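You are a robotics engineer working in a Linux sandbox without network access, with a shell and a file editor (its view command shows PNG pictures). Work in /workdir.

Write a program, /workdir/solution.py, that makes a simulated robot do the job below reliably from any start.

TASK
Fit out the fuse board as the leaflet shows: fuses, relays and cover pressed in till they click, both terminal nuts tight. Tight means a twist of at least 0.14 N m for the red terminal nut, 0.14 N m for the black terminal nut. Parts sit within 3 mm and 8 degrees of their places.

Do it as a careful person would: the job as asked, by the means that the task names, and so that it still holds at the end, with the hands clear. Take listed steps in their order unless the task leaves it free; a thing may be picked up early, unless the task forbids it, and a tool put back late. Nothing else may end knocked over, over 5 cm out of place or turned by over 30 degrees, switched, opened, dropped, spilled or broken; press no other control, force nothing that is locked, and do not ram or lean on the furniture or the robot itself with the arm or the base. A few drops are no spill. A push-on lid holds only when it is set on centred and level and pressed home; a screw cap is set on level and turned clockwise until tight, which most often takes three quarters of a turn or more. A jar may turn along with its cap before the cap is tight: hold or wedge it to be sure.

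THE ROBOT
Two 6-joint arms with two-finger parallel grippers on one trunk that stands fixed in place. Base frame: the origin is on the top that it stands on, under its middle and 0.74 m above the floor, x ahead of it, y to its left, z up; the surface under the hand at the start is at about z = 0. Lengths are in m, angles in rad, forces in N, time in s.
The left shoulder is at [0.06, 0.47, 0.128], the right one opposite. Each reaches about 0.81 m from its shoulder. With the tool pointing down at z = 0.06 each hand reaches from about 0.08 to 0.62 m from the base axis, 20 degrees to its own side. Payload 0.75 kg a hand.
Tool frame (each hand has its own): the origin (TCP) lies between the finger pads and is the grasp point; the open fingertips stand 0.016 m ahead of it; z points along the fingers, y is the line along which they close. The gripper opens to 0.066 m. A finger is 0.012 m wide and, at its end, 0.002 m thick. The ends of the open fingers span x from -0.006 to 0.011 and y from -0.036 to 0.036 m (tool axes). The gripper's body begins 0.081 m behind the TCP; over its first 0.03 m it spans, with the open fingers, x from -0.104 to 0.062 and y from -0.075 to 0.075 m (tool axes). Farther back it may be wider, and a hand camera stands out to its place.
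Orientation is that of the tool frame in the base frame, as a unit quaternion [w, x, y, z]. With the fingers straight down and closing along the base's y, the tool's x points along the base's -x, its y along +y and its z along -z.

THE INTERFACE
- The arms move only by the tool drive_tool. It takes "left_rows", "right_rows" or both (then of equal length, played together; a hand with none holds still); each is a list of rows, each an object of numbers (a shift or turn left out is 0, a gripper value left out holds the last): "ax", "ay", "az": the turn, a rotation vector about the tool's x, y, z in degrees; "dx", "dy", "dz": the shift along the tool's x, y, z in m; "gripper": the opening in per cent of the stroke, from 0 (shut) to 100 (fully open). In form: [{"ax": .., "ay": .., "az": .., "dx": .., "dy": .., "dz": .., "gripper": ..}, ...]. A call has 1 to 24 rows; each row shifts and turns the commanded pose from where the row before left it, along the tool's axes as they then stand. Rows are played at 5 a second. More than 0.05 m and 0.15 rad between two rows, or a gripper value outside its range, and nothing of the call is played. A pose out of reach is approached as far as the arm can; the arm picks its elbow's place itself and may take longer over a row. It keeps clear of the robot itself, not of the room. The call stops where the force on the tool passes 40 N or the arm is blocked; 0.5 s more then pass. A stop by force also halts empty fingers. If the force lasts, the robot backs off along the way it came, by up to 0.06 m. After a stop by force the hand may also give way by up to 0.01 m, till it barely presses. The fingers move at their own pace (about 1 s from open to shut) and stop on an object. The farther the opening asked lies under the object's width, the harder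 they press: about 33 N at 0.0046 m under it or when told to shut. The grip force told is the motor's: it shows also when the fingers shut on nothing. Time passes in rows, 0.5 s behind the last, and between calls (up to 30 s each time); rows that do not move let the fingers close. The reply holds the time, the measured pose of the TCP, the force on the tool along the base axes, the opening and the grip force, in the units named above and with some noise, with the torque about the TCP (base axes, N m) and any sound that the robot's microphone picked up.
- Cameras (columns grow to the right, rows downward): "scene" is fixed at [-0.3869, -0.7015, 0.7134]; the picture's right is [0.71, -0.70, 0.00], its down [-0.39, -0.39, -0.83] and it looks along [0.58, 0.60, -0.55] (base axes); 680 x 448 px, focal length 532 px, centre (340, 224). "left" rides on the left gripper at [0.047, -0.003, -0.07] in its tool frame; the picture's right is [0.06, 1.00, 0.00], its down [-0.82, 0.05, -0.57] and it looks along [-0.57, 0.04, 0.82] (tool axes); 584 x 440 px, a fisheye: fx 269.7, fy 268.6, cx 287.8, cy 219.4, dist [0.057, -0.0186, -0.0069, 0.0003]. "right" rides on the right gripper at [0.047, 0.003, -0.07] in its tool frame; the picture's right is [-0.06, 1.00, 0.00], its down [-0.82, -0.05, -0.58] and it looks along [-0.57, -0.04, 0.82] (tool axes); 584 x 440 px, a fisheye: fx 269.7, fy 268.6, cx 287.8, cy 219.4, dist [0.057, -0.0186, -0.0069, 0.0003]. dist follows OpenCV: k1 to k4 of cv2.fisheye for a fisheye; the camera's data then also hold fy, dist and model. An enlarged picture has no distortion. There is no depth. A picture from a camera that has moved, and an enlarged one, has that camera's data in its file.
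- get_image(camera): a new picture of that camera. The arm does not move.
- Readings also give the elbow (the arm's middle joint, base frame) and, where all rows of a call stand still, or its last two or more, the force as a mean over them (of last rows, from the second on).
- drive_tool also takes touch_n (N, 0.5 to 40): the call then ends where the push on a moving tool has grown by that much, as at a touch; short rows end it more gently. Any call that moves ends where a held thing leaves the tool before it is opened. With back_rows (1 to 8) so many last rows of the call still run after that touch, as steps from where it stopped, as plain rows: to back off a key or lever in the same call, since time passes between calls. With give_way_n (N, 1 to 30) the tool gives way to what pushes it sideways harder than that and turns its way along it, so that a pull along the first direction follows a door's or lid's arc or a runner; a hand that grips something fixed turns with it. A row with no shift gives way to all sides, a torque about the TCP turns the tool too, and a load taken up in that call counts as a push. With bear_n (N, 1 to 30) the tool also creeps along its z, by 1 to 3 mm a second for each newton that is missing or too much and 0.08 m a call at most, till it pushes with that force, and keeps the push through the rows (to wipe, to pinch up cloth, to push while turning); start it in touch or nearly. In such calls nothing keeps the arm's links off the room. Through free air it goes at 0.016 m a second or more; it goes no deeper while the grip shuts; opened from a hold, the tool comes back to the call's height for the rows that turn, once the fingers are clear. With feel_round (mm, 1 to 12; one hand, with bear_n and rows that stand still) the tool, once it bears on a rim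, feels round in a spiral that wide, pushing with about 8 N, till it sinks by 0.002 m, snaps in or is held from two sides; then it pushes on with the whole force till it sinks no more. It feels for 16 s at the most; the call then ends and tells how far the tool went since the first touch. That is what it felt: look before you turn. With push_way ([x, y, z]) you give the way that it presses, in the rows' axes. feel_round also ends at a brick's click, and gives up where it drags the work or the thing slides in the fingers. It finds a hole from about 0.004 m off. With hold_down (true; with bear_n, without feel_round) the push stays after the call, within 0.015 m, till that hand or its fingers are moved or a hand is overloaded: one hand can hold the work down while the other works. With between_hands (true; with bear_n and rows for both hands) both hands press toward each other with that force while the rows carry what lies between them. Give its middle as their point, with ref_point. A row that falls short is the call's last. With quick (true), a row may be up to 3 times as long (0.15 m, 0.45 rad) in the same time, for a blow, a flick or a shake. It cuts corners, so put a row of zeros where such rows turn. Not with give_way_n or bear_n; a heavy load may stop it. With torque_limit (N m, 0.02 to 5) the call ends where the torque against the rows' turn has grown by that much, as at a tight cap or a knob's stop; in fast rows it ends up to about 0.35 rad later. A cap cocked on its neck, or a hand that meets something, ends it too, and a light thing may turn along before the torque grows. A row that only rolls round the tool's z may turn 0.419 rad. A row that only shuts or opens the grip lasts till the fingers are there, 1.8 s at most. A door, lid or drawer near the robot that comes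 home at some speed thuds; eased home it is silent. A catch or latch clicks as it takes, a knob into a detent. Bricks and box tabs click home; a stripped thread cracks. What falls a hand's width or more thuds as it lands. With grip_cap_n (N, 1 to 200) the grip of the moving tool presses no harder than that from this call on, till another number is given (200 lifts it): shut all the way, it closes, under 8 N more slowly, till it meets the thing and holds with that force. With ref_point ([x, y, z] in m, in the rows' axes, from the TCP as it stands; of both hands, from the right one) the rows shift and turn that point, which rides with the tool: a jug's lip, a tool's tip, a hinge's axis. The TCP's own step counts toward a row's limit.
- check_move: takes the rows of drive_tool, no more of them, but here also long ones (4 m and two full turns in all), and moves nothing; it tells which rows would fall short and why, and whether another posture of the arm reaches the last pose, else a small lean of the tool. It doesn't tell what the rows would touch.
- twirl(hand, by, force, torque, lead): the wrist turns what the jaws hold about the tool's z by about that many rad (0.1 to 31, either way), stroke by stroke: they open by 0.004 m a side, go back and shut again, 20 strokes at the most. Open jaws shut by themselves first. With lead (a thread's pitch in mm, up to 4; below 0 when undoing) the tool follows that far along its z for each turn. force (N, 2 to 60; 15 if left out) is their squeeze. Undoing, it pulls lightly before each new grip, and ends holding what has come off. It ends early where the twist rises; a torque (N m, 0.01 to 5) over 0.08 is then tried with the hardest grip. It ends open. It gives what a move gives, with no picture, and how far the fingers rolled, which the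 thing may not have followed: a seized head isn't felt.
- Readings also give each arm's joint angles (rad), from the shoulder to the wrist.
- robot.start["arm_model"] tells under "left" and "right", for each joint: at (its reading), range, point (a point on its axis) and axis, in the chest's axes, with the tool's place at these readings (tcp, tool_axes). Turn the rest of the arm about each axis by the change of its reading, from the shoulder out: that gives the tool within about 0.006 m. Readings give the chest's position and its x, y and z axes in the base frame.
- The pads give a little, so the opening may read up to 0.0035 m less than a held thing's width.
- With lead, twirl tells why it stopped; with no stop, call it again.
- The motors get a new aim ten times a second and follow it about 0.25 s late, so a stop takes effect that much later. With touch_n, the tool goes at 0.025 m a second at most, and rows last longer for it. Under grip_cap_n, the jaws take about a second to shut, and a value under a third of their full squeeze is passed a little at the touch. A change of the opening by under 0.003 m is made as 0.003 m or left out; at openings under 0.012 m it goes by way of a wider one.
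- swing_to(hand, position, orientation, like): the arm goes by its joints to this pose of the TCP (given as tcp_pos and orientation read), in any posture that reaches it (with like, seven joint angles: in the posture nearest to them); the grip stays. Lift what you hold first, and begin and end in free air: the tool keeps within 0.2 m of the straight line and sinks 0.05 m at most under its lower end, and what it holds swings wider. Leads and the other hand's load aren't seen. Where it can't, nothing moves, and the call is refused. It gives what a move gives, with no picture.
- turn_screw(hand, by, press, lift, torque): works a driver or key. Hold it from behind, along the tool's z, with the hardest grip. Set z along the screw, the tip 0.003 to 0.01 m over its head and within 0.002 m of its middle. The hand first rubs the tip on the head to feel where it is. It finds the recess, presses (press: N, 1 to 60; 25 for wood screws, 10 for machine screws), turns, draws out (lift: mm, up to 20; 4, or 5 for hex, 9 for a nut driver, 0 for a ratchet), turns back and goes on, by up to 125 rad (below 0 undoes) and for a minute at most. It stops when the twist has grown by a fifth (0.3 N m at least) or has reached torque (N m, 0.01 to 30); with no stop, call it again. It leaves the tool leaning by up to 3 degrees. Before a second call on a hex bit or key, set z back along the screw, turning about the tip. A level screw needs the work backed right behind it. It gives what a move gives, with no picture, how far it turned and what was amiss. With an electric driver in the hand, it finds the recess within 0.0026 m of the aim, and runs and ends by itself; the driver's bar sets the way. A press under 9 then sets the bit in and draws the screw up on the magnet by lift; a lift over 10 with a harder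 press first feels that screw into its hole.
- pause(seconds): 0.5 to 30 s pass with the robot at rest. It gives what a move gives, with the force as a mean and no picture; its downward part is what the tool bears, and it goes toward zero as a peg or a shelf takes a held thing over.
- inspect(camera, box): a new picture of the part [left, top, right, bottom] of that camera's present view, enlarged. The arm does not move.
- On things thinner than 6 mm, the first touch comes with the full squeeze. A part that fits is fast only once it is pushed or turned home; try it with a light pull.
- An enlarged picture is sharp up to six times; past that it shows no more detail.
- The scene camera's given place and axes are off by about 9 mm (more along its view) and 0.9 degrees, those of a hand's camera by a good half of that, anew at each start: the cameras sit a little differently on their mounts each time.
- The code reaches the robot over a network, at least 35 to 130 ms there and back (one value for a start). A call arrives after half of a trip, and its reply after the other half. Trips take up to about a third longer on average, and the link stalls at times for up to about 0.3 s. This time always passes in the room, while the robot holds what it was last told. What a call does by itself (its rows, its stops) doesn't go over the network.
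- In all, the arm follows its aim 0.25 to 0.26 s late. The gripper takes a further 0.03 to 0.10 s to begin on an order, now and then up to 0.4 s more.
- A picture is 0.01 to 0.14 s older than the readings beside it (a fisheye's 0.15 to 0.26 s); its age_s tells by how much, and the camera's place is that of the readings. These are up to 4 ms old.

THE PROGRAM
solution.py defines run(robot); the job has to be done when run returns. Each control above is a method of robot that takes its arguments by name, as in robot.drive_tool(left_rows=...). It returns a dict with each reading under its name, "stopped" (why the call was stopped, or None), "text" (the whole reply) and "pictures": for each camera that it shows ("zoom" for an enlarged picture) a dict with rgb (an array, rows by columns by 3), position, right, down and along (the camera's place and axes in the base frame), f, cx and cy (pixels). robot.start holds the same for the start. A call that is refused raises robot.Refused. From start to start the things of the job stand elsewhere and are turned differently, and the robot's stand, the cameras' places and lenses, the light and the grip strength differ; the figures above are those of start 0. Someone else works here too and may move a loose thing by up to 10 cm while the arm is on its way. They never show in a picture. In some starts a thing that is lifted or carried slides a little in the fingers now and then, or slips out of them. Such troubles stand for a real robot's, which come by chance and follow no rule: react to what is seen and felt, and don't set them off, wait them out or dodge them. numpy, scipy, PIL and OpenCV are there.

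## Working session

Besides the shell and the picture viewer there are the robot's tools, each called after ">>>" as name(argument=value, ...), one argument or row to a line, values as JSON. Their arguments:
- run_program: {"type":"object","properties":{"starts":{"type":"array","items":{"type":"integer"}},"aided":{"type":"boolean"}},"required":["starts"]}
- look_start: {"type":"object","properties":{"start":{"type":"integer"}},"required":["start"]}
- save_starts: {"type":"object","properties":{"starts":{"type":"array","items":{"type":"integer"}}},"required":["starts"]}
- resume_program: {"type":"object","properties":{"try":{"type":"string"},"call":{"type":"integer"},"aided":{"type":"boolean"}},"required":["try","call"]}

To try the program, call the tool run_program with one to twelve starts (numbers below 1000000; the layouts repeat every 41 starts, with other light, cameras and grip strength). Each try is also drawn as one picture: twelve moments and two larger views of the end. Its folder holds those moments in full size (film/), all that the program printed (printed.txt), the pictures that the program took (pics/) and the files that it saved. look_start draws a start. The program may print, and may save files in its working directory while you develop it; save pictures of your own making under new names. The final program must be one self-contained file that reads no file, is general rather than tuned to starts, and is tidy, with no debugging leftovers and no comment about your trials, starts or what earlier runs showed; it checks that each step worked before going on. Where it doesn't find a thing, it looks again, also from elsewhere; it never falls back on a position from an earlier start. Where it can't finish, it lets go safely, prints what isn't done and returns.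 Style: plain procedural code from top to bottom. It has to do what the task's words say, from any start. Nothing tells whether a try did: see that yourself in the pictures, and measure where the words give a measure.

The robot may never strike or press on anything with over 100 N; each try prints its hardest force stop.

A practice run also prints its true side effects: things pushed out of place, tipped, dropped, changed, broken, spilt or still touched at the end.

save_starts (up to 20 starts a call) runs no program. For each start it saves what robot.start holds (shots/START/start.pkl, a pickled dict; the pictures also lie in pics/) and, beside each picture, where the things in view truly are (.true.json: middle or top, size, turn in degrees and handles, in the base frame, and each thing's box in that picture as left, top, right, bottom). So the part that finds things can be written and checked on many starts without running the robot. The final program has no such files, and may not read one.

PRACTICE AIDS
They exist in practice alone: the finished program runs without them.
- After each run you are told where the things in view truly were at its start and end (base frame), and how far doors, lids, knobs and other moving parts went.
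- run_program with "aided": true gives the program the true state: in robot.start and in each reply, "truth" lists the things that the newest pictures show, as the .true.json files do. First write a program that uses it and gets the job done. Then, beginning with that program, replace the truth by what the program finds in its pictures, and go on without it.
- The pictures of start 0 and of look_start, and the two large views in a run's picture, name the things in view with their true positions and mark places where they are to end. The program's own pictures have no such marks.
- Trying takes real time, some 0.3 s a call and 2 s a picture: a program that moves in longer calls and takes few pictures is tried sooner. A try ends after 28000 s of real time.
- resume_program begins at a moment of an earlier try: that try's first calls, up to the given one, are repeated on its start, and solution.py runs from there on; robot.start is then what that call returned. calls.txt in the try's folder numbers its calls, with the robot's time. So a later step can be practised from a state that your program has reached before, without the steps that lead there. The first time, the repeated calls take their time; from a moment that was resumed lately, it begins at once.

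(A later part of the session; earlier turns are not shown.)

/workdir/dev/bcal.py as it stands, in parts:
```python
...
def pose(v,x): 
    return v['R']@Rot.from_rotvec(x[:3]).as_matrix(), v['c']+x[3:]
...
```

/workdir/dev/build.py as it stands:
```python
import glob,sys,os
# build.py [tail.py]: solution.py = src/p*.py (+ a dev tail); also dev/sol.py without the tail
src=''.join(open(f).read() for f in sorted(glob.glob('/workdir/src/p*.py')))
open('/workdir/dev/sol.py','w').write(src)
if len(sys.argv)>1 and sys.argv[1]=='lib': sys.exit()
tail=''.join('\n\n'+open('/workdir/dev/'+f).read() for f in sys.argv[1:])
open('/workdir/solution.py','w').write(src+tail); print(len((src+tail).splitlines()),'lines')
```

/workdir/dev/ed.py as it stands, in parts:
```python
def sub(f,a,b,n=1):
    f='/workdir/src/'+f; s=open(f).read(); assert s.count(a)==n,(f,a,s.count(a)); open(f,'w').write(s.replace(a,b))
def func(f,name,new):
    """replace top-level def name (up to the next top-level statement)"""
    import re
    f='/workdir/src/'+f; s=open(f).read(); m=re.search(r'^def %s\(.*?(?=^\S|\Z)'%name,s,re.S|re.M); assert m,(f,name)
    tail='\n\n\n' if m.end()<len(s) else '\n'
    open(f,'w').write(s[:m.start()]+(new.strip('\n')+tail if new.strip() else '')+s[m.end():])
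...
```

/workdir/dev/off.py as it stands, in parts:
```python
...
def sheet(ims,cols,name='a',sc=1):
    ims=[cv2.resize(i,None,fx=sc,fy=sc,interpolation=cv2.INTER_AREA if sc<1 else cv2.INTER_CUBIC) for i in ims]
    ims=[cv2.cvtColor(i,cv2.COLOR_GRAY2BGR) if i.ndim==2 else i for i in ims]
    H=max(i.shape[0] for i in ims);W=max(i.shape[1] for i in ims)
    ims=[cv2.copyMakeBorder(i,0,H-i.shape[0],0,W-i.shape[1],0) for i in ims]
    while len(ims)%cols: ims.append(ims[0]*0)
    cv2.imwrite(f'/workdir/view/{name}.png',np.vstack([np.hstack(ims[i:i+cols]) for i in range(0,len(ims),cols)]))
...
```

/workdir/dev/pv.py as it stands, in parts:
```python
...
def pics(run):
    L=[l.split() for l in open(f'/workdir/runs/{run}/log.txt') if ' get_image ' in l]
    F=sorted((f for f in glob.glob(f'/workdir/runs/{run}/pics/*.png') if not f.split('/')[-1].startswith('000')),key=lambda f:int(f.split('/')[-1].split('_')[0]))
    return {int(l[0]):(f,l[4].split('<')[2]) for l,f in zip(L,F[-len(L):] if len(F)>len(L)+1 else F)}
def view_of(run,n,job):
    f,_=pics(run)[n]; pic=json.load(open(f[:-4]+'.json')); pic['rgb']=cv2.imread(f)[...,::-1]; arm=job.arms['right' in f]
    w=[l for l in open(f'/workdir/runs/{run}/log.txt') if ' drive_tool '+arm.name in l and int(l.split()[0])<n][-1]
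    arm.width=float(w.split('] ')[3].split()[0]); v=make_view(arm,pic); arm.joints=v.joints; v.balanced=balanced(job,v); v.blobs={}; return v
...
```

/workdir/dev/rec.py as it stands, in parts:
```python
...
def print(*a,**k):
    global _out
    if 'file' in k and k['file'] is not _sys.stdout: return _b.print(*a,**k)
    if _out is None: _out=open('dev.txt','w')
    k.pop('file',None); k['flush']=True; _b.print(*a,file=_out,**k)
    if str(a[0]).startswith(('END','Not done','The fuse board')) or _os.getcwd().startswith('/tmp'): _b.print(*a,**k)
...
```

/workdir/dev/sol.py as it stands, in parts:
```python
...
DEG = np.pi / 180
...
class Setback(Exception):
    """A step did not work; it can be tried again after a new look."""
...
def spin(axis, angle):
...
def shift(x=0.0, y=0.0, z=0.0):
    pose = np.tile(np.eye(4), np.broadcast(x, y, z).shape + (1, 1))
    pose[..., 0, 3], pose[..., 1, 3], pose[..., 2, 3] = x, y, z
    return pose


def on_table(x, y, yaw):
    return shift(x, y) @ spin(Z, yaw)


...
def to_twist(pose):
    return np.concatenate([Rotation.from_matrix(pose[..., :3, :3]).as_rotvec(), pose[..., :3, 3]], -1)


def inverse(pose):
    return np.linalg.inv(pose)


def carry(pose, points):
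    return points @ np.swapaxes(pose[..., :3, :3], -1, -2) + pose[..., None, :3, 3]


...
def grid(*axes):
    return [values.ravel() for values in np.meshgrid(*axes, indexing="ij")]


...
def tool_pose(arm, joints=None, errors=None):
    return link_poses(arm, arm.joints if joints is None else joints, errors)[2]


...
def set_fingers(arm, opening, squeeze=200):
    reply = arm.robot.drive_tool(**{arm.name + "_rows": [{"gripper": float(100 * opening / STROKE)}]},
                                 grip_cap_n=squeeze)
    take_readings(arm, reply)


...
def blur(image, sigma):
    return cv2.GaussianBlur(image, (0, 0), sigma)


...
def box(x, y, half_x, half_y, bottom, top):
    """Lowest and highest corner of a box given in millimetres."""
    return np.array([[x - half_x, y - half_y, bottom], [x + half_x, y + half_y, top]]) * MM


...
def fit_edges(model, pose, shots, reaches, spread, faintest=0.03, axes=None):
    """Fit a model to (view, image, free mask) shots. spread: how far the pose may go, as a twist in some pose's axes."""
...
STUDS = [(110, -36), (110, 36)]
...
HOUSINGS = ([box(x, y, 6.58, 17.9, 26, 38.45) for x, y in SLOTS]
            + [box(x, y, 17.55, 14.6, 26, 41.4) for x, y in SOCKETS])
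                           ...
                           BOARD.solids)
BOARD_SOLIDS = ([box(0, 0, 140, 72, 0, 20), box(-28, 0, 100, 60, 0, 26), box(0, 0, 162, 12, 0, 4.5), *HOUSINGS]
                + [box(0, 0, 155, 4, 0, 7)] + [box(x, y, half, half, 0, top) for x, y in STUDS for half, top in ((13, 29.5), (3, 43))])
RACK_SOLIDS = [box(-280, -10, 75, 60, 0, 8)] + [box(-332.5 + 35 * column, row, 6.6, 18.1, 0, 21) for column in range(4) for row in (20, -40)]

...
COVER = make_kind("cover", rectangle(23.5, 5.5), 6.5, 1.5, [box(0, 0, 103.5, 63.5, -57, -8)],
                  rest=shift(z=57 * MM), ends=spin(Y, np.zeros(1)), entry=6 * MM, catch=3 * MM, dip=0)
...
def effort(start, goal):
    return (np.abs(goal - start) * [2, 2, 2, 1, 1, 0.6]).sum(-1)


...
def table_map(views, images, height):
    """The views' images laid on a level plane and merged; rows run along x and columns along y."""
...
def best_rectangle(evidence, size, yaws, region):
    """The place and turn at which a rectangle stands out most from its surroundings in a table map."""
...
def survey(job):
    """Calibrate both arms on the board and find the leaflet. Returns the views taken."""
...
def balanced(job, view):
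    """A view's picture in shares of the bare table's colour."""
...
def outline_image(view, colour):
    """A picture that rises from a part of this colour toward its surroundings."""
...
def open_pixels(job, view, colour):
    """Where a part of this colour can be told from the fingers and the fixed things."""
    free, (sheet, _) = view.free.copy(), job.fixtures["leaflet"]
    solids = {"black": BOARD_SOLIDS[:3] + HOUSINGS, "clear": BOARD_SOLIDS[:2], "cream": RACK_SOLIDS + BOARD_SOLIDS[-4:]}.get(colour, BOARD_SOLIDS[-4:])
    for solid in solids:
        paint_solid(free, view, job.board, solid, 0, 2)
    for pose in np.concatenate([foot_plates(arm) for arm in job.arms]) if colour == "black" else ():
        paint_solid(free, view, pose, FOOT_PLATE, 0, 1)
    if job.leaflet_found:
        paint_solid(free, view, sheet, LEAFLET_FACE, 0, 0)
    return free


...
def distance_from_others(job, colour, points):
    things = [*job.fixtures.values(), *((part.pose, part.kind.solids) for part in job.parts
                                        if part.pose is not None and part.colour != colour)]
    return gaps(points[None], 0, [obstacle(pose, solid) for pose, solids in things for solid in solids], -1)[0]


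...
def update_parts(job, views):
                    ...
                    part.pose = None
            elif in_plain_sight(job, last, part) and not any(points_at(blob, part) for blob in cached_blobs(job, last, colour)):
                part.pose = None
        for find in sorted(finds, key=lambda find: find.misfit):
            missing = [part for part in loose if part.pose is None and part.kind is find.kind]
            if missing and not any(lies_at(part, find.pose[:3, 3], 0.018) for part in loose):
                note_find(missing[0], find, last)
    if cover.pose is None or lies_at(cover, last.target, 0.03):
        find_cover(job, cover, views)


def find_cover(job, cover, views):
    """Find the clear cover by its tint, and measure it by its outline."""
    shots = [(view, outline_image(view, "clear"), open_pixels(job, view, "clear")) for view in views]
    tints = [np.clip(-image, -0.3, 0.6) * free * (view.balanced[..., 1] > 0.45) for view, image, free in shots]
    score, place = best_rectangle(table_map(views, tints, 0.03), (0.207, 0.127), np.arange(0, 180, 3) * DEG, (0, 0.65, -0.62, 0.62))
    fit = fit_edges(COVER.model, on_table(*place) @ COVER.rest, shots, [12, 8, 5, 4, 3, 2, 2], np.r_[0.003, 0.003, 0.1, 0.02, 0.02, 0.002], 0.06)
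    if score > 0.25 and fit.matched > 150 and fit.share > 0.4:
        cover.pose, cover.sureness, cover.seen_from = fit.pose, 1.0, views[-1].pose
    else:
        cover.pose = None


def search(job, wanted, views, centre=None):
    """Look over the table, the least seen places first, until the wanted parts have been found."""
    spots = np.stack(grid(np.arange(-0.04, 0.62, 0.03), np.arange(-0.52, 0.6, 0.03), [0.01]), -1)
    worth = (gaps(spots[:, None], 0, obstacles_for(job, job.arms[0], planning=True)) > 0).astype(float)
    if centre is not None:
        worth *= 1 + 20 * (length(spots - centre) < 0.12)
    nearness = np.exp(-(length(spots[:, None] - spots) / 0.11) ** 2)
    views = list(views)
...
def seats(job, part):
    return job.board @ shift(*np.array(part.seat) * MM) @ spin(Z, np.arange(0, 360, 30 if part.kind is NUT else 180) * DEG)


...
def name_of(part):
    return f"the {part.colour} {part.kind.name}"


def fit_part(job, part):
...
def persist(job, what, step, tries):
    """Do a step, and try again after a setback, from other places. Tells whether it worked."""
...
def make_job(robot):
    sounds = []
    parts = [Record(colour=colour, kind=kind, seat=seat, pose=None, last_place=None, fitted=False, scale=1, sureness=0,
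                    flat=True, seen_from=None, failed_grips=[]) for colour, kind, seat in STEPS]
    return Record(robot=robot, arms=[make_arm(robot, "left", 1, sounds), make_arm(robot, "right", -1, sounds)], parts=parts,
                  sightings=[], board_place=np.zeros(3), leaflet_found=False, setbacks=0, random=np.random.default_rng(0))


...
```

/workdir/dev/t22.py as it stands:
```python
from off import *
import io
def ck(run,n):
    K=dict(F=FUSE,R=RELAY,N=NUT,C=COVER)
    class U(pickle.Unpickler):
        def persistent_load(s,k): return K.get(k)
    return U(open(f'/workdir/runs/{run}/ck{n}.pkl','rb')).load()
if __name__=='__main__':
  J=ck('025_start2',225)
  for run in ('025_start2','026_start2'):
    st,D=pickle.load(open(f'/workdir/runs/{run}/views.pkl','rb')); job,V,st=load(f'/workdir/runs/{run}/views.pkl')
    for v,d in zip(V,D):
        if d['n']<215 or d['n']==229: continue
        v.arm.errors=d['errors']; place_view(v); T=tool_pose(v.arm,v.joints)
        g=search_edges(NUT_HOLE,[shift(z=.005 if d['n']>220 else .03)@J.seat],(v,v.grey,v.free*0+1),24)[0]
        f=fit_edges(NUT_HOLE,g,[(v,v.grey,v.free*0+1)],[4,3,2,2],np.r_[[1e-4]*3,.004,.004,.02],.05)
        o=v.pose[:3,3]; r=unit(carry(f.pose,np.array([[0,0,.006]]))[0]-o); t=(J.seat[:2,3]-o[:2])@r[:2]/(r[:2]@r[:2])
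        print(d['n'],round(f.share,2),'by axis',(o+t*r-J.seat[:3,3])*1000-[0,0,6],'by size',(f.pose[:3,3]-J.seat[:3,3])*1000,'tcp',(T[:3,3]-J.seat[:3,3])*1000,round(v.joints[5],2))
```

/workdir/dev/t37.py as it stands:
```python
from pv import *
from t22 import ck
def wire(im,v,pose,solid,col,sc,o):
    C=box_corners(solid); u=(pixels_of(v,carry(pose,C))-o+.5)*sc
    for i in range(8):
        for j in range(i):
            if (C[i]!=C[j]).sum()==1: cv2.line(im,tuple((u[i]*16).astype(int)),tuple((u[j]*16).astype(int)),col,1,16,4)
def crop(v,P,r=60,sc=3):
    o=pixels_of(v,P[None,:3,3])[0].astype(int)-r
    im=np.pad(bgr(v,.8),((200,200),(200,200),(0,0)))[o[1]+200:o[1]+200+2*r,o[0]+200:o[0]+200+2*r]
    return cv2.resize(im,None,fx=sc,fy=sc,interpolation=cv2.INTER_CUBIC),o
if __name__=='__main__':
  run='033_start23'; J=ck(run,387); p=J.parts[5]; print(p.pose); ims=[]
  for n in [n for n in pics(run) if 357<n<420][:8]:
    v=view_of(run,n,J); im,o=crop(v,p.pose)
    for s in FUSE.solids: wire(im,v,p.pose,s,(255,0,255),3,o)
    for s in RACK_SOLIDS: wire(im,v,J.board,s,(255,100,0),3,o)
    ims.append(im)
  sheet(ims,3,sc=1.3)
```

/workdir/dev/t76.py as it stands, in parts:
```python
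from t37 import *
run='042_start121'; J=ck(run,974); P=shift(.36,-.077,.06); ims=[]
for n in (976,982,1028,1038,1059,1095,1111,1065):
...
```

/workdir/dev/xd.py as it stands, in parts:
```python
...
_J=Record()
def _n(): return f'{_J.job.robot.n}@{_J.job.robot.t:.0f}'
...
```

```bash
cd /workdir/dev; cat > e1.py <<'E'
from ed import *
sub('p6_parts.py','''    solids = {"black": BOARD_SOLIDS[:3] + HOUSINGS, "clear": BOARD_SOLIDS[:2], "cream": RACK_SOLIDS + BOARD_SOLIDS[-4:]}.get(colour, BOARD_SOLIDS[-4:])
    for solid in solids:
''','''    alike = {"black": BOARD_SOLIDS[:3] + HOUSINGS, "cream": RACK_SOLIDS + STUD_SOLIDS,
             "clear": BOARD_SOLIDS[:2] if job.parts[-1].last_place is None else []}
    for solid in alike.get(colour, STUD_SOLIDS):
''')
sub('p3_things.py','''BOARD_SOLIDS = ([box(0, 0, 140, 72, 0, 20), box(-28, 0, 100, 60, 0, 26), box(0, 0, 162, 12, 0, 4.5), *HOUSINGS]
                + [box(0, 0, 155, 4, 0, 7)] + [box(x, y, half, half, 0, top) for x, y in STUDS for half, top in ((13, 29.5), (3, 43))])
''','''STUD_SOLIDS = [box(x, y, half, half, 0, top) for x, y in STUDS for half, top in ((13, 29.5), (3, 43))]
BOARD_SOLIDS = [box(0, 0, 140, 72, 0, 20), box(-28, 0, 100, 60, 0, 26), box(0, 0, 162, 12, 0, 4.5), *HOUSINGS,
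                box(0, 0, 155, 4, 0, 7), *STUD_SOLIDS]
''')
func('p6_parts.py','find_cover','''
def find_cover(job, cover, views):
    """Find the clear cover by its tint, and measure it by its outline. One that has slipped may lie tilted on something."""
    slipped = cover.last_place is not None
    shots = [(view, outline_image(view, "clear"), open_pixels(job, view, "clear")) for view in views]
    tints = [np.clip(-image, -0.1 if slipped else -0.3, 0.6) * free * (view.balanced[..., 1] > (0.25 if slipped else 0.45))
             for view, image, free in shots]
    score, place = best_rectangle(table_map(views, tints, 0.03), (0.207, 0.127), np.arange(0, 180, 3) * DEG, (0, 0.65, -0.62, 0.62))
    guesses, spread = on_table(*place)[None] @ COVER.rest, np.r_[0.003, 0.003, 0.1, 0.02, 0.02, 0.002]
    cover.flat = not slipped or distance_from_others(job, "clear", carry(guesses[0], COVER.skin)) > 0.01
    if not cover.flat:
        roll, pitch, height = grid(np.array([-20, 0, 20]) * DEG, np.array([-12, 0, 12]) * DEG, [0.01, 0.035])
        guesses, spread = shift(z=height) @ guesses @ spin(X, roll) @ spin(Y, pitch), np.r_[[0.2] * 3, [0.03] * 3]
    fit = max((fit_edges(COVER.model, guess, shots, [12, 8, 5, 4, 3, 2, 2], spread, 0.06) for guess in guesses), key=lambda fit: fit.matched)
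    if score > 0.25 and fit.matched > 150 and fit.share > 0.4:
        cover.pose, cover.sureness, cover.seen_from = fit.pose, 1.0, views[-1].pose
    else:
        cover.pose = None
''')
E
python3 e1.py; python3 build.py lib; cat > t77.py <<'E'
from t37 import *
import sol,time
run='042_start121'; J=ck(run,974); ns=[n for n in pics(run) if n>974]; print(ns[:12]); c=J.parts[-1]; print(c.last_place)
V=[view_of(run,n,J) for n in ns[:8]]
ob=sol.best_rectangle
def br(*a):
    r=ob(*a); print('  rect',r); return r
sol.best_rectangle=br
for k in range(1,9):
    t=time.time(); sol.find_cover(J,c,V[:k]); print(k,c.flat,None if c.pose is None else to_twist(inverse(seats(J,c)[0])@c.pose@spin(Z,np.pi*(c.pose[:3,0]@J.board[:3,0]<0)))*np.repeat([57.3,1000],3),time.time()-t)
E
python3 t77.py; cat /tmp/mock3.txt | tail -5
```

```text
[976, 979, 982, 984, 987, 989, 992, 994, 999, 1004, 1009, 1014]
[ 0.36 -0.07  0.  ]
  rect (np.float32(0.2574638), array([ 0.33, -0.12,  0.  ]))
1 False None 0.5752778053283691
  rect (np.float32(0.22047971), array([ 0.33, -0.12,  0.  ]))
2 False None 0.6631169319152832
  rect (np.float32(0.19794104), array([ 0.37, -0.14,  0.52]))
3 False None 0.8738586902618408
  rect (np.float32(0.19642968), array([ 0.34, -0.13,  0.  ]))
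4 False None 1.0999505519866943
  rect (np.float32(0.19642968), array([ 0.34, -0.13,  0.  ]))
5 False None 1.0800929069519043
  rect (np.float32(0.19642968), array([ 0.34, -0.13,  0.  ]))
6 False None 1.1419801712036133
  rect (np.float32(0.19533855), array([ 0.34, -0.13,  0.  ]))
7 False None 1.4324634075164795
  rect (np.float32(0.19441544), array([ 0.34, -0.13,  0.  ]))
8 False None 1.7317628860473633
The fuse board is fitted out.
== start 3 seated 13 calls 421 pics 117 t 916 real 58 MB 378 checks 162
```

```bash
cd /workdir/dev; cat > t78.py <<'E'
from t37 import *
run='042_start121'; J=ck(run,974); ns=[n for n in pics(run) if n>974]; c=J.parts[-1]
V=[view_of(run,n,J) for n in ns[:6]]; ims=[]
for k in (1,2,6):
  for mode in (0,1,2):
    T=[]
    for v in V[:k]:
        im=outline_image(v,'clear'); fr=open_pixels(J,v,'clear')
        if mode==0: t=np.clip(-im,-.1,.6)*fr*(v.balanced[...,1]>.25)
        if mode==1: t=np.clip(-im/(blur(v.balanced[...,1],1)+.3),-.1,.6)*fr
        if mode==2: t=cv2.morphologyEx(np.clip(-im/(blur(v.balanced[...,1],1)+.3),-.1,.6),cv2.MORPH_CLOSE,np.ones((21,21)))*fr
        T.append(t)
    M=table_map(V[:k],T,.05); print(k,mode,best_rectangle(M,(0.207, 0.127), np.arange(0, 180, 3) * DEG, (0, 0.65, -0.62, 0.62)))
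    ims.append(cv2.cvtColor(np.clip(60+M*300,0,255).astype(np.uint8),cv2.COLOR_GRAY2BGR))
sheet(ims,3)
E
python3 t78.py
```

```text
1 0 (np.float32(0.23398389), array([ 0.36, -0.08,  1.57]))
1 1 (np.float32(0.29077247), array([ 0.36, -0.08,  1.57]))
1 2 (np.float32(0.3619587), array([ 0.36, -0.09,  1.57]))
2 0 (np.float32(0.2342379), array([ 0.36, -0.08,  1.57]))
2 1 (np.float32(0.29100394), array([ 0.36, -0.07,  1.57]))
2 2 (np.float32(0.3655183), array([ 0.36, -0.08,  1.57]))
6 0 (np.float32(0.24462251), array([ 0.37, -0.08,  1.57]))
6 1 (np.float32(0.31367546), array([ 0.37, -0.08,  1.57]))
6 2 (np.float32(0.37637198), array([ 0.36, -0.08,  1.57]))
```

View /workdir/view/a.png

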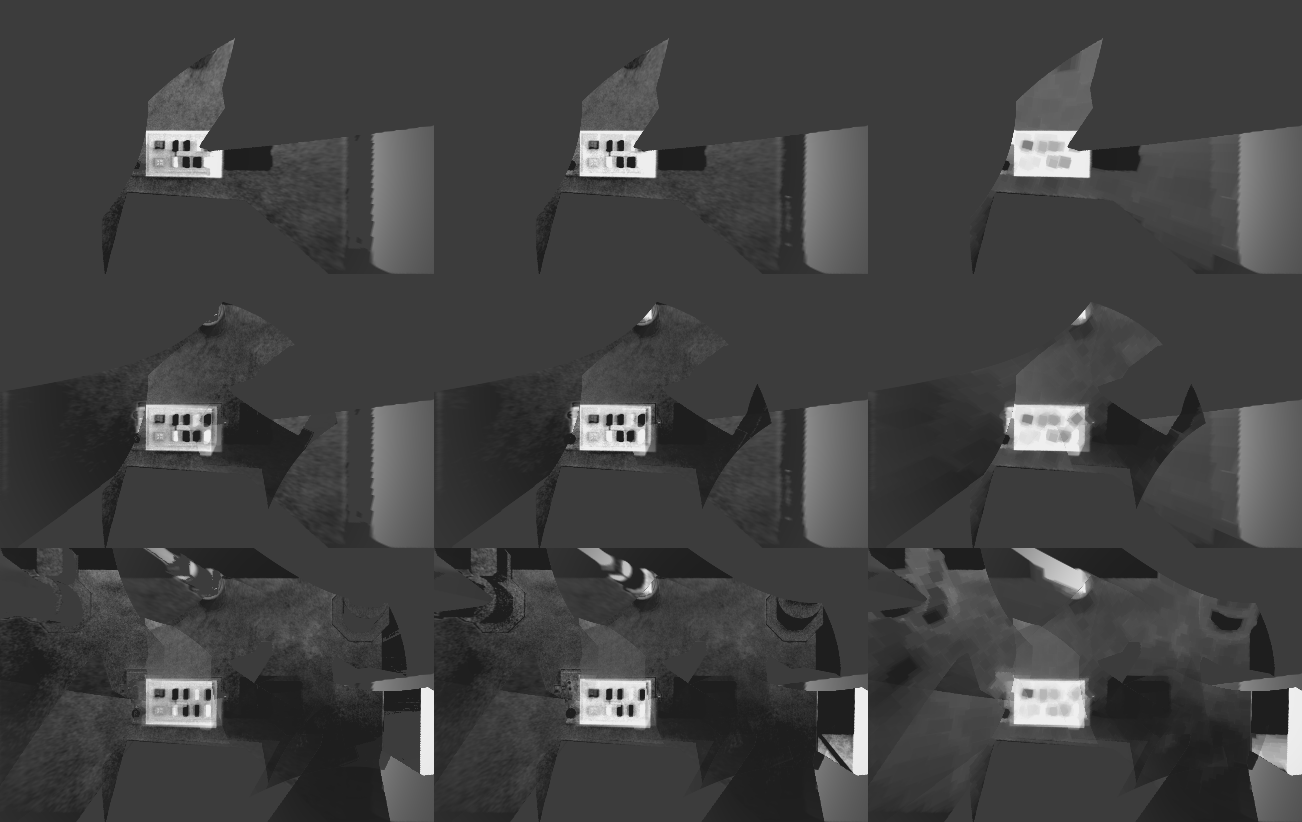

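```bash
cd /workdir/dev; cat > e1.py <<'E'
from ed import *
func('p6_parts.py','find_cover','''
def find_cover(job, cover, views):
    """Find the clear cover by its tint, and measure it by its outline. One that has slipped may lie tilted on something."""
    slipped = cover.last_place is not None
    least_tint, least_light, height, least_score = (-0.1, 0.25, 0.045, 0.16) if slipped else (-0.3, 0.45, 0.03, 0.25)
    shots = [(view, outline_image(view, "clear"), open_pixels(job, view, "clear")) for view in views]
    tints = [np.clip(-image, least_tint, 0.6) * free * (view.balanced[..., 1] > least_light) for view, image, free in shots]
    score, place = best_rectangle(table_map(views, tints, height), (0.207, 0.127), np.arange(0, 180, 3) * DEG, (0, 0.65, -0.62, 0.62))
    guesses, spread = on_table(*place)[None] @ COVER.rest, np.r_[0.003, 0.003, 0.1, 0.02, 0.02, 0.002]
    cover.flat = not slipped or distance_from_others(job, "clear", carry(guesses[0], COVER.skin)) > 0.01
    if not cover.flat:
        roll, pitch, lift = grid(np.array([-20, 0, 20]) * DEG, np.array([-12, 0, 12]) * DEG, [0.01, 0.035])
        guesses, spread = shift(z=lift) @ guesses @ spin(X, roll) @ spin(Y, pitch), np.r_[[0.2] * 3, [0.03] * 3]
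    fit = max((fit_edges(COVER.model, guess, shots, [12, 8, 5, 4, 3, 2, 2], spread, 0.06) for guess in guesses), key=lambda fit: fit.matched)
    if score > least_score and fit.matched > 150 and fit.share > 0.4:
        cover.pose, cover.sureness, cover.seen_from = fit.pose, 1.0, views[-1].pose
    else:
        cover.pose = None
''')
E
python3 e1.py; python3 build.py lib; python3 t77.py
```

```text
[976, 979, 982, 984, 987, 989, 992, 994, 999, 1004, 1009, 1014]
[ 0.36 -0.07  0.  ]
  rect (np.float32(0.23418413), array([ 0.33, -0.13,  0.  ]))
1 False None 0.5323126316070557
  rect (np.float32(0.2234432), array([ 0.37, -0.08,  1.57]))
2 False [ 0.89  0.91 -0.41  5.68 -0.83  1.33] 0.6538097858428955
  rect (np.float32(0.22299585), array([ 0.37, -0.08,  1.57]))
3 False [-1.63  1.16 -0.32  5.65  1.2   2.32] 0.9243433475494385
  rect (np.float32(0.22894141), array([ 0.37, -0.08,  1.57]))
4 False [-2.31  1.12 -0.3   5.6   1.54  2.79] 1.0588150024414062
  rect (np.float32(0.2289439), array([ 0.37, -0.08,  1.57]))
5 False [-2.28  1.11 -0.3   5.58  1.53  2.77] 1.1138191223144531
  rect (np.float32(0.22895116), array([ 0.37, -0.08,  1.57]))
6 False [-2.35  1.1  -0.31  5.58  1.56  2.78] 1.1037068367004395
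  rect (np.float32(0.22766395), array([ 0.37, -0.08,  1.57]))
7 False [-2.27  1.1  -0.25  5.65  1.57  2.75] 1.2199957370758057
  rect (np.float32(0.22221299), array([ 0.37, -0.08,  1.57]))
8 False [-2.45  1.1  -0.28  5.65  1.68  2.98] 1.7026700973510742
```

```bash
cd /workdir/dev; cat > xg.py <<'E'
# dev: drop the cover once, part way along its carry
_follow=follow; _dropped=set(); _rng=np.random.default_rng()
def follow(arm,path,opening=None,pace=1.0,in_air=True):
    if arm.held is not None and id(arm.held) not in _dropped and _sys._getframe(1).f_code.co_name=='travel':
        _dropped.add(id(arm.held)); P=np.array([arm.joints,*path]); s=np.r_[0,np.cumsum(effort(P[:-1],P[1:]))]; t=_rng.uniform(.45,1)*s[-1]
        _follow(arm,[*P[1:][s[1:]<t],np.array([np.interp(t,s,c) for c in P.T])])
        print('DROP',_n(),(tool_pose(arm)@arm.in_hand)[:3,3]*1000,'seat',seats(_J.job,arm.held)[0][:3,3]*1000); set_fingers(arm,arm.width+.01); set_fingers(arm,0)
        raise Setback('the held thing left the tool')
    return _follow(arm,path,opening,pace,in_air)
def _run(robot):
    job=make_job(robot); persist(job,'look',lambda:search(job,job.parts,survey(job)),3)
    part=job.parts[12]; ok=persist(job,name_of(part),lambda:part.fitted or fit_part(job,part),4); print('RESULT',name_of(part),ok)
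    print('Not done:',not part.fitted)
E
python3 build.py rec.py xd.py xg.py
```

```text
2058 lines
```

>>> run_program(
  starts=[124,126,127,131,132,133],
)

```text
start 124: the program ran to its end; ended at 206 s after 92 calls; force stops 0; side effects: none; picture: runs/051_start124/film.png
truly, at the start (base frame, m): blue fuse middle [0.465, 0.353, 0.005], turned 65.0 degrees; red fuse middle [0.146, -0.023, 0.005], turned -37.0 degrees; orange fuse middle [0.475, 0.061, 0.005], turned 169.0 degrees; green fuse middle [0.368, 0.378, 0.005], turned 88.0 degrees; yellow fuse middle [0.128, 0.17, 0.005], turned -88.0 degrees; green fuse middle [0.26, 0.125, 0.005], turned 117.0 degrees; yellow fuse middle [0.393, 0.162, 0.005], turned -154.0 degrees; orange fuse middle [0.217, 0.024, 0.005], turned 179.0 degrees; black relay middle [0.195, 0.16, 0.018], turned 114.0 degrees; cream relay middle [0.276, 0.263, 0.018], turned -98.0 degrees; red terminal nut middle [0.231, -0.044, 0.008], turned 91.0 degrees; black terminal nut middle [0.481, -0.216, 0.008], turned 3.0 degrees; fuse cover middle [0.461, -0.378, 0.033], turned -140.0 degrees; leaflet middle [0.594, 0.059, 0.133], turned -87.0 degrees
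truly, at the end (base frame, m): blue fuse middle [0.465, 0.353, 0.005], turned 65.0 degrees; red fuse middle [0.146, -0.023, 0.005], turned -37.0 degrees; orange fuse middle [0.475, 0.061, 0.005], turned 169.0 degrees; green fuse middle [0.368, 0.378, 0.005], turned 88.0 degrees; yellow fuse middle [0.128, 0.17, 0.005], turned -88.0 degrees; green fuse middle [0.26, 0.125, 0.005], turned 117.0 degrees; yellow fuse middle [0.393, 0.162, 0.005], turned -154.0 degrees; orange fuse middle [0.217, 0.024, 0.005], turned 179.0 degrees; black relay middle [0.195, 0.16, 0.018], turned 114.0 degrees; cream relay middle [0.276, 0.263, 0.018], turned -98.0 degrees; red terminal nut middle [0.231, -0.044, 0.008], turned 91.0 degrees; black terminal nut middle [0.481, -0.216, 0.008], turned 3.0 degrees; fuse cover middle [0.36, 0.028, 0.053], turned 90.0 degrees; leaflet middle [0.602, 0.06, 0.133], turned -85.0 degrees
Not done: False
END t 206.0 calls 92 pics 27 {'thud': 1, 'pop': 0, 'crack': 0, 'left the tool': 0, 'snap': 1} setbacks 1 MB 285 cpu 59

start 126: the program ran to its end; ended at 246 s after 118 calls; force stops 0; side effects: none; picture: runs/051_start126/film.png
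truly, at the start (base frame, m): blue fuse middle [0.134, 0.153, 0.005], turned -48.0 degrees; red fuse middle [0.467, 0.369, 0.005], turned -85.0 degrees; orange fuse middle [0.477, 0.187, 0.005], turned 149.0 degrees; green fuse middle [0.254, 0.377, 0.005], turned -71.0 degrees; yellow fuse middle [0.486, 0.256, 0.005], turned -20.0 degrees; green fuse middle [0.252, 0.023, 0.005], turned -177.0 degrees; yellow fuse middle [0.492, 0.482, 0.005], turned -23.0 degrees; orange fuse middle [0.24, 0.276, 0.005], turned 77.0 degrees; black relay middle [0.355, 0.566, 0.018], turned 106.0 degrees; cream relay middle [0.17, 0.368, 0.018], turned -6.0 degrees; red terminal nut middle [0.446, -0.086, 0.008], turned 75.0 degrees; black terminal nut middle [0.205, 0.143, 0.008], turned 133.0 degrees; fuse cover middle [0.103, -0.266, 0.033], turned 149.0 degrees
truly, at the end (base frame, m): blue fuse middle [0.134, 0.153, 0.005], turned -48.0 degrees; red fuse middle [0.467, 0.369, 0.005], turned -85.0 degrees; orange fuse middle [0.477, 0.187, 0.005], turned 149.0 degrees; green fuse middle [0.254, 0.377, 0.005], turned -71.0 degrees; yellow fuse middle [0.486, 0.256, 0.005], turned -20.0 degrees; green fuse middle [0.252, 0.023, 0.005], turned -177.0 degrees; yellow fuse middle [0.492, 0.482, 0.005], turned -23.0 degrees; orange fuse middle [0.24, 0.276, 0.005], turned 77.0 degrees; cream relay middle [0.17, 0.368, 0.018], turned -6.0 degrees; red terminal nut middle [0.446, -0.086, 0.008], turned 75.0 degrees; black terminal nut middle [0.205, 0.143, 0.008], turned 133.0 degrees; fuse cover middle [0.36, 0.128, 0.053], turned -90.0 degrees; leaflet middle [0.639, 0.151, 0.133], turned -85.0 degrees
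Not done: False
END t 246.3 calls 118 pics 30 {'thud': 0, 'pop': 0, 'crack': 0, 'left the tool': 0, 'snap': 1} setbacks 1 MB 305 cpu 64

start 127: the program ran to its end; ended at 402 s after 144 calls; force stops 0; side effects: none; picture: runs/051_start127/film.png
truly, at the start (base frame, m): blue fuse middle [0.402, 0.166, 0.005], turned 46.0 degrees; red fuse middle [0.44, 0.002, 0.005], turned -16.0 degrees; orange fuse middle [0.08, 0.12, 0.005], turned 80.0 degrees; green fuse middle [0.466, 0.291, 0.005], turned -87.0 degrees; yellow fuse middle [0.156, 0.249, 0.005], turned -71.0 degrees; green fuse middle [0.354, 0.372, 0.005], turned 118.0 degrees; yellow fuse middle [0.19, -0.004, 0.005], turned 138.0 degrees; orange fuse middle [0.147, -0.137, 0.005], turned -141.0 degrees; black relay middle [0.423, 0.23, 0.018], turned 19.0 degrees; cream relay middle [0.2, 0.337, 0.018], turned 70.0 degrees; red terminal nut middle [0.198, -0.075, 0.008], turned -107.0 degrees; black terminal nut middle [0.112, -0.304, 0.008], turned -49.0 degrees; fuse cover middle [0.259, -0.36, 0.033], turned 102.0 degrees; leaflet middle [0.591, 0.019, 0.133], turned -91.0 degrees
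truly, at the end (base frame, m): blue fuse middle [0.402, 0.166, 0.005], turned 46.0 degrees; red fuse middle [0.44, 0.002, 0.005], turned -16.0 degrees; orange fuse middle [0.08, 0.12, 0.005], turned 80.0 degrees; green fuse middle [0.466, 0.291, 0.005], turned -87.0 degrees; yellow fuse middle [0.156, 0.249, 0.005], turned -71.0 degrees; green fuse middle [0.354, 0.372, 0.005], turned 118.0 degrees; yellow fuse middle [0.19, -0.004, 0.005], turned 138.0 degrees; orange fuse middle [0.147, -0.137, 0.005], turned -141.0 degrees; black relay middle [0.423, 0.23, 0.018], turned 19.0 degrees; cream relay middle [0.2, 0.337, 0.018], turned 70.0 degrees; red terminal nut middle [0.198, -0.075, 0.008], turned -107.0 degrees; black terminal nut middle [0.112, -0.304, 0.008], turned -49.0 degrees; fuse cover middle [0.333, -0.105, 0.055], turned 88.0 degrees; leaflet middle [0.591, 0.019, 0.133], turned -91.0 degrees
Not done: True
END t 402.0 calls 144 pics 44 {'thud': 0, 'pop': 0, 'crack': 0, 'left the tool': 0, 'snap': 0} setbacks 4 MB 407 cpu 168

start 131: the program ran to its end; ended at 198 s after 90 calls; force stops 0; side effects: none; picture: runs/051_start131/film.png
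truly, at the start (base frame, m): blue fuse middle [0.176, 0.13, 0.005], turned -1.0 degrees; red fuse middle [0.265, 0.077, 0.005], turned -41.0 degrees; orange fuse middle [0.248, -0.094, 0.005], turned 12.0 degrees; green fuse middle [0.195, 0.2, 0.005], turned -145.0 degrees; yellow fuse middle [0.235, 0.01, 0.005], turned -72.0 degrees; green fuse middle [0.481, -0.078, 0.005], turned -102.0 degrees; yellow fuse middle [0.518, 0.134, 0.005], turned 141.0 degrees; orange fuse middle [0.257, 0.188, 0.005], turned 86.0 degrees; black relay middle [0.092, 0.128, 0.018], turned -112.0 degrees; cream relay middle [0.391, 0.269, 0.018], turned 79.0 degrees; red terminal nut middle [0.195, -0.249, 0.008], turned -143.0 degrees; black terminal nut middle [0.21, -0.492, 0.008], turned 146.0 degrees; fuse cover middle [0.371, -0.342, 0.033], turned -178.0 degrees; leaflet middle [0.645, -0.131, 0.133], turned -88.0 degrees
truly, at the end (base frame, m): blue fuse middle [0.176, 0.13, 0.005], turned -1.0 degrees; red fuse middle [0.265, 0.077, 0.005], turned -41.0 degrees; orange fuse middle [0.248, -0.094, 0.005], turned 12.0 degrees; green fuse middle [0.195, 0.2, 0.005], turned -145.0 degrees; yellow fuse middle [0.235, 0.01, 0.005], turned -72.0 degrees; green fuse middle [0.481, -0.078, 0.005], turned -102.0 degrees; yellow fuse middle [0.518, 0.134, 0.005], turned 141.0 degrees; orange fuse middle [0.257, 0.188, 0.005], turned 86.0 degrees; black relay middle [0.092, 0.128, 0.018], turned -112.0 degrees; cream relay middle [0.391, 0.269, 0.018], turned 79.0 degrees; red terminal nut middle [0.195, -0.249, 0.008], turned -143.0 degrees; black terminal nut middle [0.21, -0.492, 0.008], turned 146.0 degrees; fuse cover middle [0.36, -0.072, 0.053], turned -90.0 degrees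; leaflet middle [0.645, -0.131, 0.133], turned -88.0 degrees
Not done: False
END t 198.1 calls 90 pics 26 {'thud': 0, 'pop': 0, 'crack': 0, 'left the tool': 0, 'snap': 1} setbacks 1 MB 277 cpu 59

start 132: the program ran to its end; ended at 166 s after 83 calls; force stops 0; side effects: none; picture: runs/051_start132/film.png
truly, at the start (base frame, m): blue fuse middle [0.149, 0.272, 0.005], turned 114.0 degrees; red fuse middle [0.122, 0.02, 0.005], turned 5.0 degrees; orange fuse middle [0.349, 0.106, 0.013], turned 94.0 degrees; green fuse middle [0.12, 0.178, 0.005], turned -7.0 degrees; yellow fuse middle [0.237, 0.256, 0.005], turned -13.0 degrees; green fuse middle [0.227, 0.198, 0.005], turned -153.0 degrees; yellow fuse middle [0.218, -0.091, 0.005], turned -158.0 degrees; orange fuse middle [0.179, -0.142, 0.005], turned 5.0 degrees; black relay middle [0.423, 0.211, 0.018], turned -97.0 degrees; cream relay middle [0.515, 0.197, 0.018], turned 53.0 degrees; red terminal nut middle [0.222, -0.339, 0.008], turned -68.0 degrees; black terminal nut middle [0.233, -0.436, 0.008], turned 38.0 degrees; fuse cover middle [0.408, -0.385, 0.033], turned -95.0 degrees; leaflet middle [0.658, -0.08, 0.133], turned -88.0 degrees
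truly, at the end (base frame, m): blue fuse middle [0.149, 0.272, 0.005], turned 114.0 degrees; red fuse middle [0.122, 0.02, 0.005], turned 5.0 degrees; orange fuse middle [0.349, 0.106, 0.013], turned 94.0 degrees; green fuse middle [0.12, 0.178, 0.005], turned -7.0 degrees; yellow fuse middle [0.237, 0.256, 0.005], turned -13.0 degrees; green fuse middle [0.227, 0.198, 0.005], turned -153.0 degrees; yellow fuse middle [0.218, -0.091, 0.005], turned -158.0 degrees; orange fuse middle [0.179, -0.142, 0.005], turned 5.0 degrees; black relay middle [0.423, 0.211, 0.018], turned -97.0 degrees; cream relay middle [0.515, 0.197, 0.018], turned 53.0 degrees; red terminal nut middle [0.222, -0.339, 0.008], turned -68.0 degrees; black terminal nut middle [0.233, -0.436, 0.008], turned 38.0 degrees; fuse cover middle [0.36, -0.072, 0.053], turned -90.0 degrees; leaflet middle [0.658, -0.08, 0.133], turned -88.0 degrees
Not done: False
END t 165.8 calls 83 pics 22 {'thud': 1, 'pop': 0, 'crack': 0, 'left the tool': 0, 'snap': 1} setbacks 1 MB 251 cpu 41

start 133: the program ran to its end; ended at 180 s after 80 calls; force stops 0; side effects: none; picture: runs/051_start133/film.png
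truly, at the start (base frame, m): blue fuse middle [0.195, 0.349, 0.005], turned 109.0 degrees; red fuse middle [0.518, 0.3, 0.005], turned 29.0 degrees; orange fuse middle [0.451, -0.049, 0.005], turned -9.0 degrees; green fuse middle [0.488, 0.098, 0.005], turned -45.0 degrees; yellow fuse middle [0.44, 0.283, 0.005], turned 68.0 degrees; green fuse middle [0.207, 0.202, 0.005], turned -54.0 degrees; yellow fuse middle [0.079, 0.157, 0.005], turned -153.0 degrees; orange fuse middle [0.41, 0.179, 0.005], turned 22.0 degrees; black relay middle [0.233, 0.429, 0.018], turned -123.0 degrees; cream relay middle [0.274, 0.088, 0.018], turned 76.0 degrees; red terminal nut middle [0.12, -0.144, 0.008], turned 20.0 degrees; black terminal nut middle [0.188, -0.22, 0.008], turned 177.0 degrees; fuse cover middle [0.391, -0.29, 0.033], turned -126.0 degrees; leaflet middle [0.652, 0.002, 0.133], turned -88.0 degrees
truly, at the end (base frame, m): blue fuse middle [0.195, 0.349, 0.005], turned 109.0 degrees; red fuse middle [0.518, 0.3, 0.005], turned 29.0 degrees; orange fuse middle [0.451, -0.049, 0.005], turned -9.0 degrees; green fuse middle [0.488, 0.098, 0.005], turned -45.0 degrees; yellow fuse middle [0.44, 0.283, 0.005], turned 68.0 degrees; green fuse middle [0.207, 0.202, 0.005], turned -54.0 degrees; orange fuse middle [0.41, 0.179, 0.005], turned 22.0 degrees; black relay middle [0.233, 0.429, 0.018], turned -123.0 degrees; cream relay middle [0.274, 0.088, 0.018], turned 76.0 degrees; red terminal nut middle [0.12, -0.144, 0.008], turned 20.0 degrees; black terminal nut middle [0.188, -0.22, 0.008], turned 177.0 degrees; fuse cover middle [0.36, 0.028, 0.053], turned 90.0 degrees; leaflet middle [0.652, 0.002, 0.133], turned -88.0 degrees
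Not done: False
END t 180.4 calls 80 pics 21 {'thud': 0, 'pop': 0, 'crack': 0, 'left the tool': 0, 'snap': 1} setbacks 1 MB 242 cpu 49
```

```bash
cd /workdir/dev; for s in 124 126 127 131 132 133; do echo == $s; grep -v "^CK\|board \|search" ../runs/051_start$s/dev.txt | cut -c1-190; done
```

```text
== 124
PART 12 clear cover 43@106
  exam 48@120 (array([ 461.21, -378.1 ,   54.53]), 'zaxis', array([-0.,  0.,  1.]), 'sure', 1.0, 'flat', True)
  pick 48@120 right cost 3.2 [  -0.   -170.01   -0.      6.74    0.     12.32] 0.026
    inhand 58@135 0.95 [-0.11 -0.1  -0.02  0.48 -0.13  0.76]
    refit [ 0.37 -0.07  0.02 -0.71  0.9   0.45] w 0.0134
DROP 59@140 [414.11 -87.79 254.97] seat [360.09  26.51  77.  ]
Setback with the clear cover: the held thing left the tool.
  RECOVER 61@142
PART 12 clear cover 63@145
  exam 69@155 (array([411.14, -96.38,  75.59]), 'zaxis', array([ 0.14, -0.14,  0.98]), 'sure', 1.0, 'flat', False)
  stage None cpu 20
  pick 69@155 right cost 2.9 [179.33  -0.    15.69  -6.74   0.    12.32] 0.026
    inhand 78@187 0.9 [-0.07 -0.14 -0.19  1.1   0.14  0.19]
    refit [ 0.21  0.46  0.03  0.62 -0.85  0.12] w 0.0134
    inhand 80@190 0.85 [ 0.11  0.06  0.1  -0.06 -0.12 -0.18]
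    inhand 82@192 0.89 [ 0.13 -0.08  0.2  -0.11 -0.22  0.06]
    lined 84@195 [-0.03  0.04  0.29  0.09 -0.55  8.76] 0 
    crept 85@196 [-0.01 -0.3   0.07  1.05  0.73  0.4 ] 0 
    pressed 90@202 [ 0.07 -0.54  0.08  1.68  0.25 -1.27] 1 
RESULT the clear cover True
Not done: False
END t 206.0 calls 92 pics 27 {'thud': 1, 'pop': 0, 'crack': 0, 'left the tool': 0, 'snap': 1} setbacks 1 MB 285 cpu 59
== 126
PART 12 clear cover 56@130
  exam 63@144 (array([ 107.52, -266.14,   55.14]), 'zaxis', array([ 0., -0.,  1.]), 'sure', 1.0, 'flat', True)
  pick 65@144 right cost 4.8 [169.16  -0.    61.57  -9.7    0.     9.22] 0.026
    inhand 74@156 0.75 [ 0.32  0.24 -0.03  0.9  -0.02  1.76]
    refit [-0.13  0.25 -0.05 -0.3  -0.33  0.51] w 0.0133
DROP 76@159 [287.11 -64.23 150.36] seat [360.98 129.25  77.  ]
Setback with the clear cover: the held thing left the tool.
  RECOVER 78@161
PART 12 clear cover 80@164
  exam 86@172 (array([302.3 , -60.09,  67.34]), 'zaxis', array([-0.16, -0.13,  0.98]), 'sure', 1.0, 'flat', False)
  stage None cpu 23
  pick 86@172 left cost 3.3 [  -0.   -170.01   -0.      6.74    0.     12.32] 0.026
    inhand 104@227 0.95 [-0.03 -0.55  0.04  1.14 -0.08 -0.09]
    refit [ 0.28 -0.08 -0.15 -0.38 -0.33 -0.04] w 0.0133
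    inhand 106@232 0.91 [-0.15  0.39  0.08  0.97  0.26 -0.21]
    inhand 108@234 0.95 [-0.26 -0.04 -0.12 -0.12  0.15  0.09]
    lined 111@238 [-0.05  0.06  0.   -0.06 -0.06  8.14] 0 
    crept 112@239 [-0.16  0.13 -0.23 -0.25 -0.65  0.14] 0 
    pressed 116@244 [-0.23  0.37 -0.07 -1.2  -0.96 -1.62] 1 
RESULT the clear cover True
Not done: False
END t 246.3 calls 118 pics 30 {'thud': 0, 'pop': 0, 'crack': 0, 'left the tool': 0, 'snap': 1} setbacks 1 MB 305 cpu 64
== 127
PART 12 clear cover 87@231
  exam 94@246 (array([ 254.41, -364.58,   53.93]), 'zaxis', array([-0., -0.,  1.]), 'sure', 1.0, 'flat', True)
  pick 95@246 right cost 2.7 [  0.   180.01   0.     4.5    0.    12.3 ] 0.026
    inhand 105@258 0.78 [ 0.09  0.48 -0.34 -1.39 -0.04  0.09]
    refit [ 0.45  0.16 -0.52  0.97 -0.81  1.42] w 0.0134
DROP 107@261 [329.34 -95.42 127.16] seat [309.4  -26.28  77.  ]
Setback with the clear cover: the held thing left the tool.
  RECOVER 109@264
PART 12 clear cover 111@266
  exam 127@305 (array([ 336.19, -112.73,   76.71]), 'zaxis', array([ 0.19, -0.1 ,  0.98]), 'sure', 1.0, 'flat', False)
  stage None cpu 21
Setback with the clear cover: the fingers cannot get at it.
  RECOVER 127@305
PART 12 clear cover 127@305
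  exam 139@360 (array([ 336.79, -112.73,   75.84]), 'zaxis', array([ 0.22, -0.12,  0.97]), 'sure', 1.0, 'flat', False)
  stage None cpu 23
Setback with the clear cover: the fingers cannot get at it.
  RECOVER 139@360
PART 12 clear cover 139@360
  exam 144@402 (array([ 334.84, -111.87,   76.44]), 'zaxis', array([ 0.17, -0.11,  0.98]), 'sure', 1.0, 'flat', False)
  stage None cpu 21
Setback with the clear cover: the fingers cannot get at it.
  RECOVER 144@402
RESULT the clear cover False
Not done: True
END t 402.0 calls 144 pics 44 {'thud': 0, 'pop': 0, 'crack': 0, 'left the tool': 0, 'snap': 0} setbacks 4 MB 407 cpu 168
== 131
PART 12 clear cover 26@58
  exam 30@69 (array([ 368.16, -341.25,   54.21]), 'zaxis', array([0., 0., 1.]), 'sure', 1.0, 'flat', True)
  pick 30@69 right cost 2.4 [  0.   180.01   0.     4.5    0.    12.3 ] 0.026
    inhand 38@82 0.93 [ 0.33  0.02  0.25 -1.39  0.17  0.66]
    refit [ 0.59 -0.12 -0.02  0.76 -1.06  0.17] w 0.0135
DROP 39@86 [353.4  -73.27 157.25] seat [356.01 -71.15  77.  ]
Setback with the clear cover: the held thing left the tool.
  RECOVER 41@89
PART 12 clear cover 43@92
  exam 65@137 (array([371.94, -70.71,  78.46]), 'zaxis', array([ 0.05, -0.01,  1.  ]), 'sure', 1.0, 'flat', False)
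  stage None cpu 25
  pick 65@137 right cost 2.7 [  0.   180.01   0.     4.5    0.    15.3 ] 0.026
    inhand 76@182 0.88 [-0.33 -0.06 -0.17 -1.3  -0.36  0.24]
    refit [ 0.64  0.13  0.04  0.65 -0.32 -0.42] w 0.0135
    inhand 78@184 0.78 [ 0.14 -0.23  0.08 -0.03 -0.02  0.16]
    inhand 80@186 0.68 [-0.19  0.19 -0.06  1.61  0.22 -0.05]
    lined 83@190 [-0.4  -0.4  -0.07 -0.02  0.11  7.23] 0 
    crept 84@191 [ 0.25 -0.23 -0.06 -0.04 -0.5  -0.1 ] 0 
    pressed 88@195 [ 0.25 -0.23  0.1   0.16 -0.81 -1.4 ] 1 
RESULT the clear cover True
Not done: False
END t 198.1 calls 90 pics 26 {'thud': 0, 'pop': 0, 'crack': 0, 'left the tool': 0, 'snap': 1} setbacks 1 MB 277 cpu 59
== 132
PART 12 clear cover 27@68
  exam 32@80 (array([ 413.63, -380.53,   56.13]), 'zaxis', array([ 0., -0.,  1.]), 'sure', 1.0, 'flat', True)
  pick 32@80 right cost 2.3 [  0.   180.01   0.     4.5    0.    12.3 ] 0.026
    inhand 41@94 0.92 [-0.69  0.11  0.29  0.98 -1.17  0.52]
    refit [ 1.74 -0.31  0.59  0.19  6.92 -0.65] w 0.0136
DROP 42@97 [ 402.03 -172.45  215.95] seat [355.27 -66.86  77.  ]
Setback with the clear cover: the held thing left the tool.
  RECOVER 44@99
PART 12 clear cover 46@102
  exam 52@112 (array([ 454.13, -166.65,   74.12]), 'zaxis', array([ 0.34, -0.01,  0.94]), 'sure', 1.0, 'flat', False)
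  stage None cpu 15
  pick 52@112 right cost 2.5 [  0.   180.01   0.     4.5    0.    12.3 ] 0.026
    inhand 66@146 0.89 [-0.43  0.48 -0.06  0.18 -0.07  0.24]
    refit [ 0.01 -0.21 -0.21  0.08  0.86 -0.53] w 0.0133
    inhand 68@149 0.9 [ 0.15  0.02  0.05 -0.2  -0.08 -0.23]
    inhand 70@150 0.84 [ 0.03  0.    0.04 -1.03 -0.02 -0.02]
    lined 75@156 [-0.06  0.22 -0.05  0.01  0.8   7.88] 0 
    crept 76@158 [ 0.25  0.04 -0.02 -0.05  0.5   1.22] 0 
    pressed 81@163 [ 0.32  0.12 -0.04 -0.52  0.7  -1.86] 1 
RESULT the clear cover True
Not done: False
END t 165.8 calls 83 pics 22 {'thud': 1, 'pop': 0, 'crack': 0, 'left the tool': 0, 'snap': 1} setbacks 1 MB 251 cpu 41
== 133
PART 12 clear cover 26@62
  exam 30@75 (array([ 388.57, -291.82,   55.1 ]), 'zaxis', array([-0.,  0.,  1.]), 'sure', 1.0, 'flat', True)
  pick 30@75 right cost 3.1 [  -0.   -170.01   -0.      6.74    0.     12.32] 0.026
    inhand 39@87 0.87 [-0.4   0.29  0.06 -0.33 -0.15  0.43]
    refit [ 0.84 -0.22  0.04  0.95 -0.1  -0.04] w 0.0134
DROP 41@94 [360.87  26.23 158.48] seat [359.77  25.68  77.  ]
Setback with the clear cover: the held thing left the tool.
  RECOVER 43@96
PART 12 clear cover 45@99
  exam 53@116 (array([358.54,  35.23,  79.27]), 'zaxis', array([-0.  ,  0.03,  1.  ]), 'sure', 1.0, 'flat', False)
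  stage None cpu 26
  pick 53@116 left cost 2.8 [-180.01    0.      0.     -4.5     0.     15.3 ] 0.026
    inhand 65@162 0.85 [ 0.18 -0.76  0.09 -0.71  0.36  0.17]
    refit [-0.02  0.46 -0.15  2.02 -1.44 -0.7 ] w 0.0134
    inhand 67@164 0.75 [ 0.06 -0.25  0.17 -0.7  -0.12 -0.03]
    inhand 69@166 0.67 [ 0.09  0.15 -0.27 -0.61 -0.03 -0.18]
    lined 72@170 [-0.11 -0.02  0.05 -0.67  0.77  8.69] 0 
    crept 73@171 [ 0.2   0.15 -0.17 -0.45  0.23  1.31] 0 
    pressed 78@177 [ 0.19  0.15 -0.39 -0.26  1.13 -1.49] 1 
RESULT the clear cover True
Not done: False
END t 180.4 calls 80 pics 21 {'thud': 0, 'pop': 0, 'crack': 0, 'left the tool': 0, 'snap': 1} setbacks 1 MB 242 cpu 49
```

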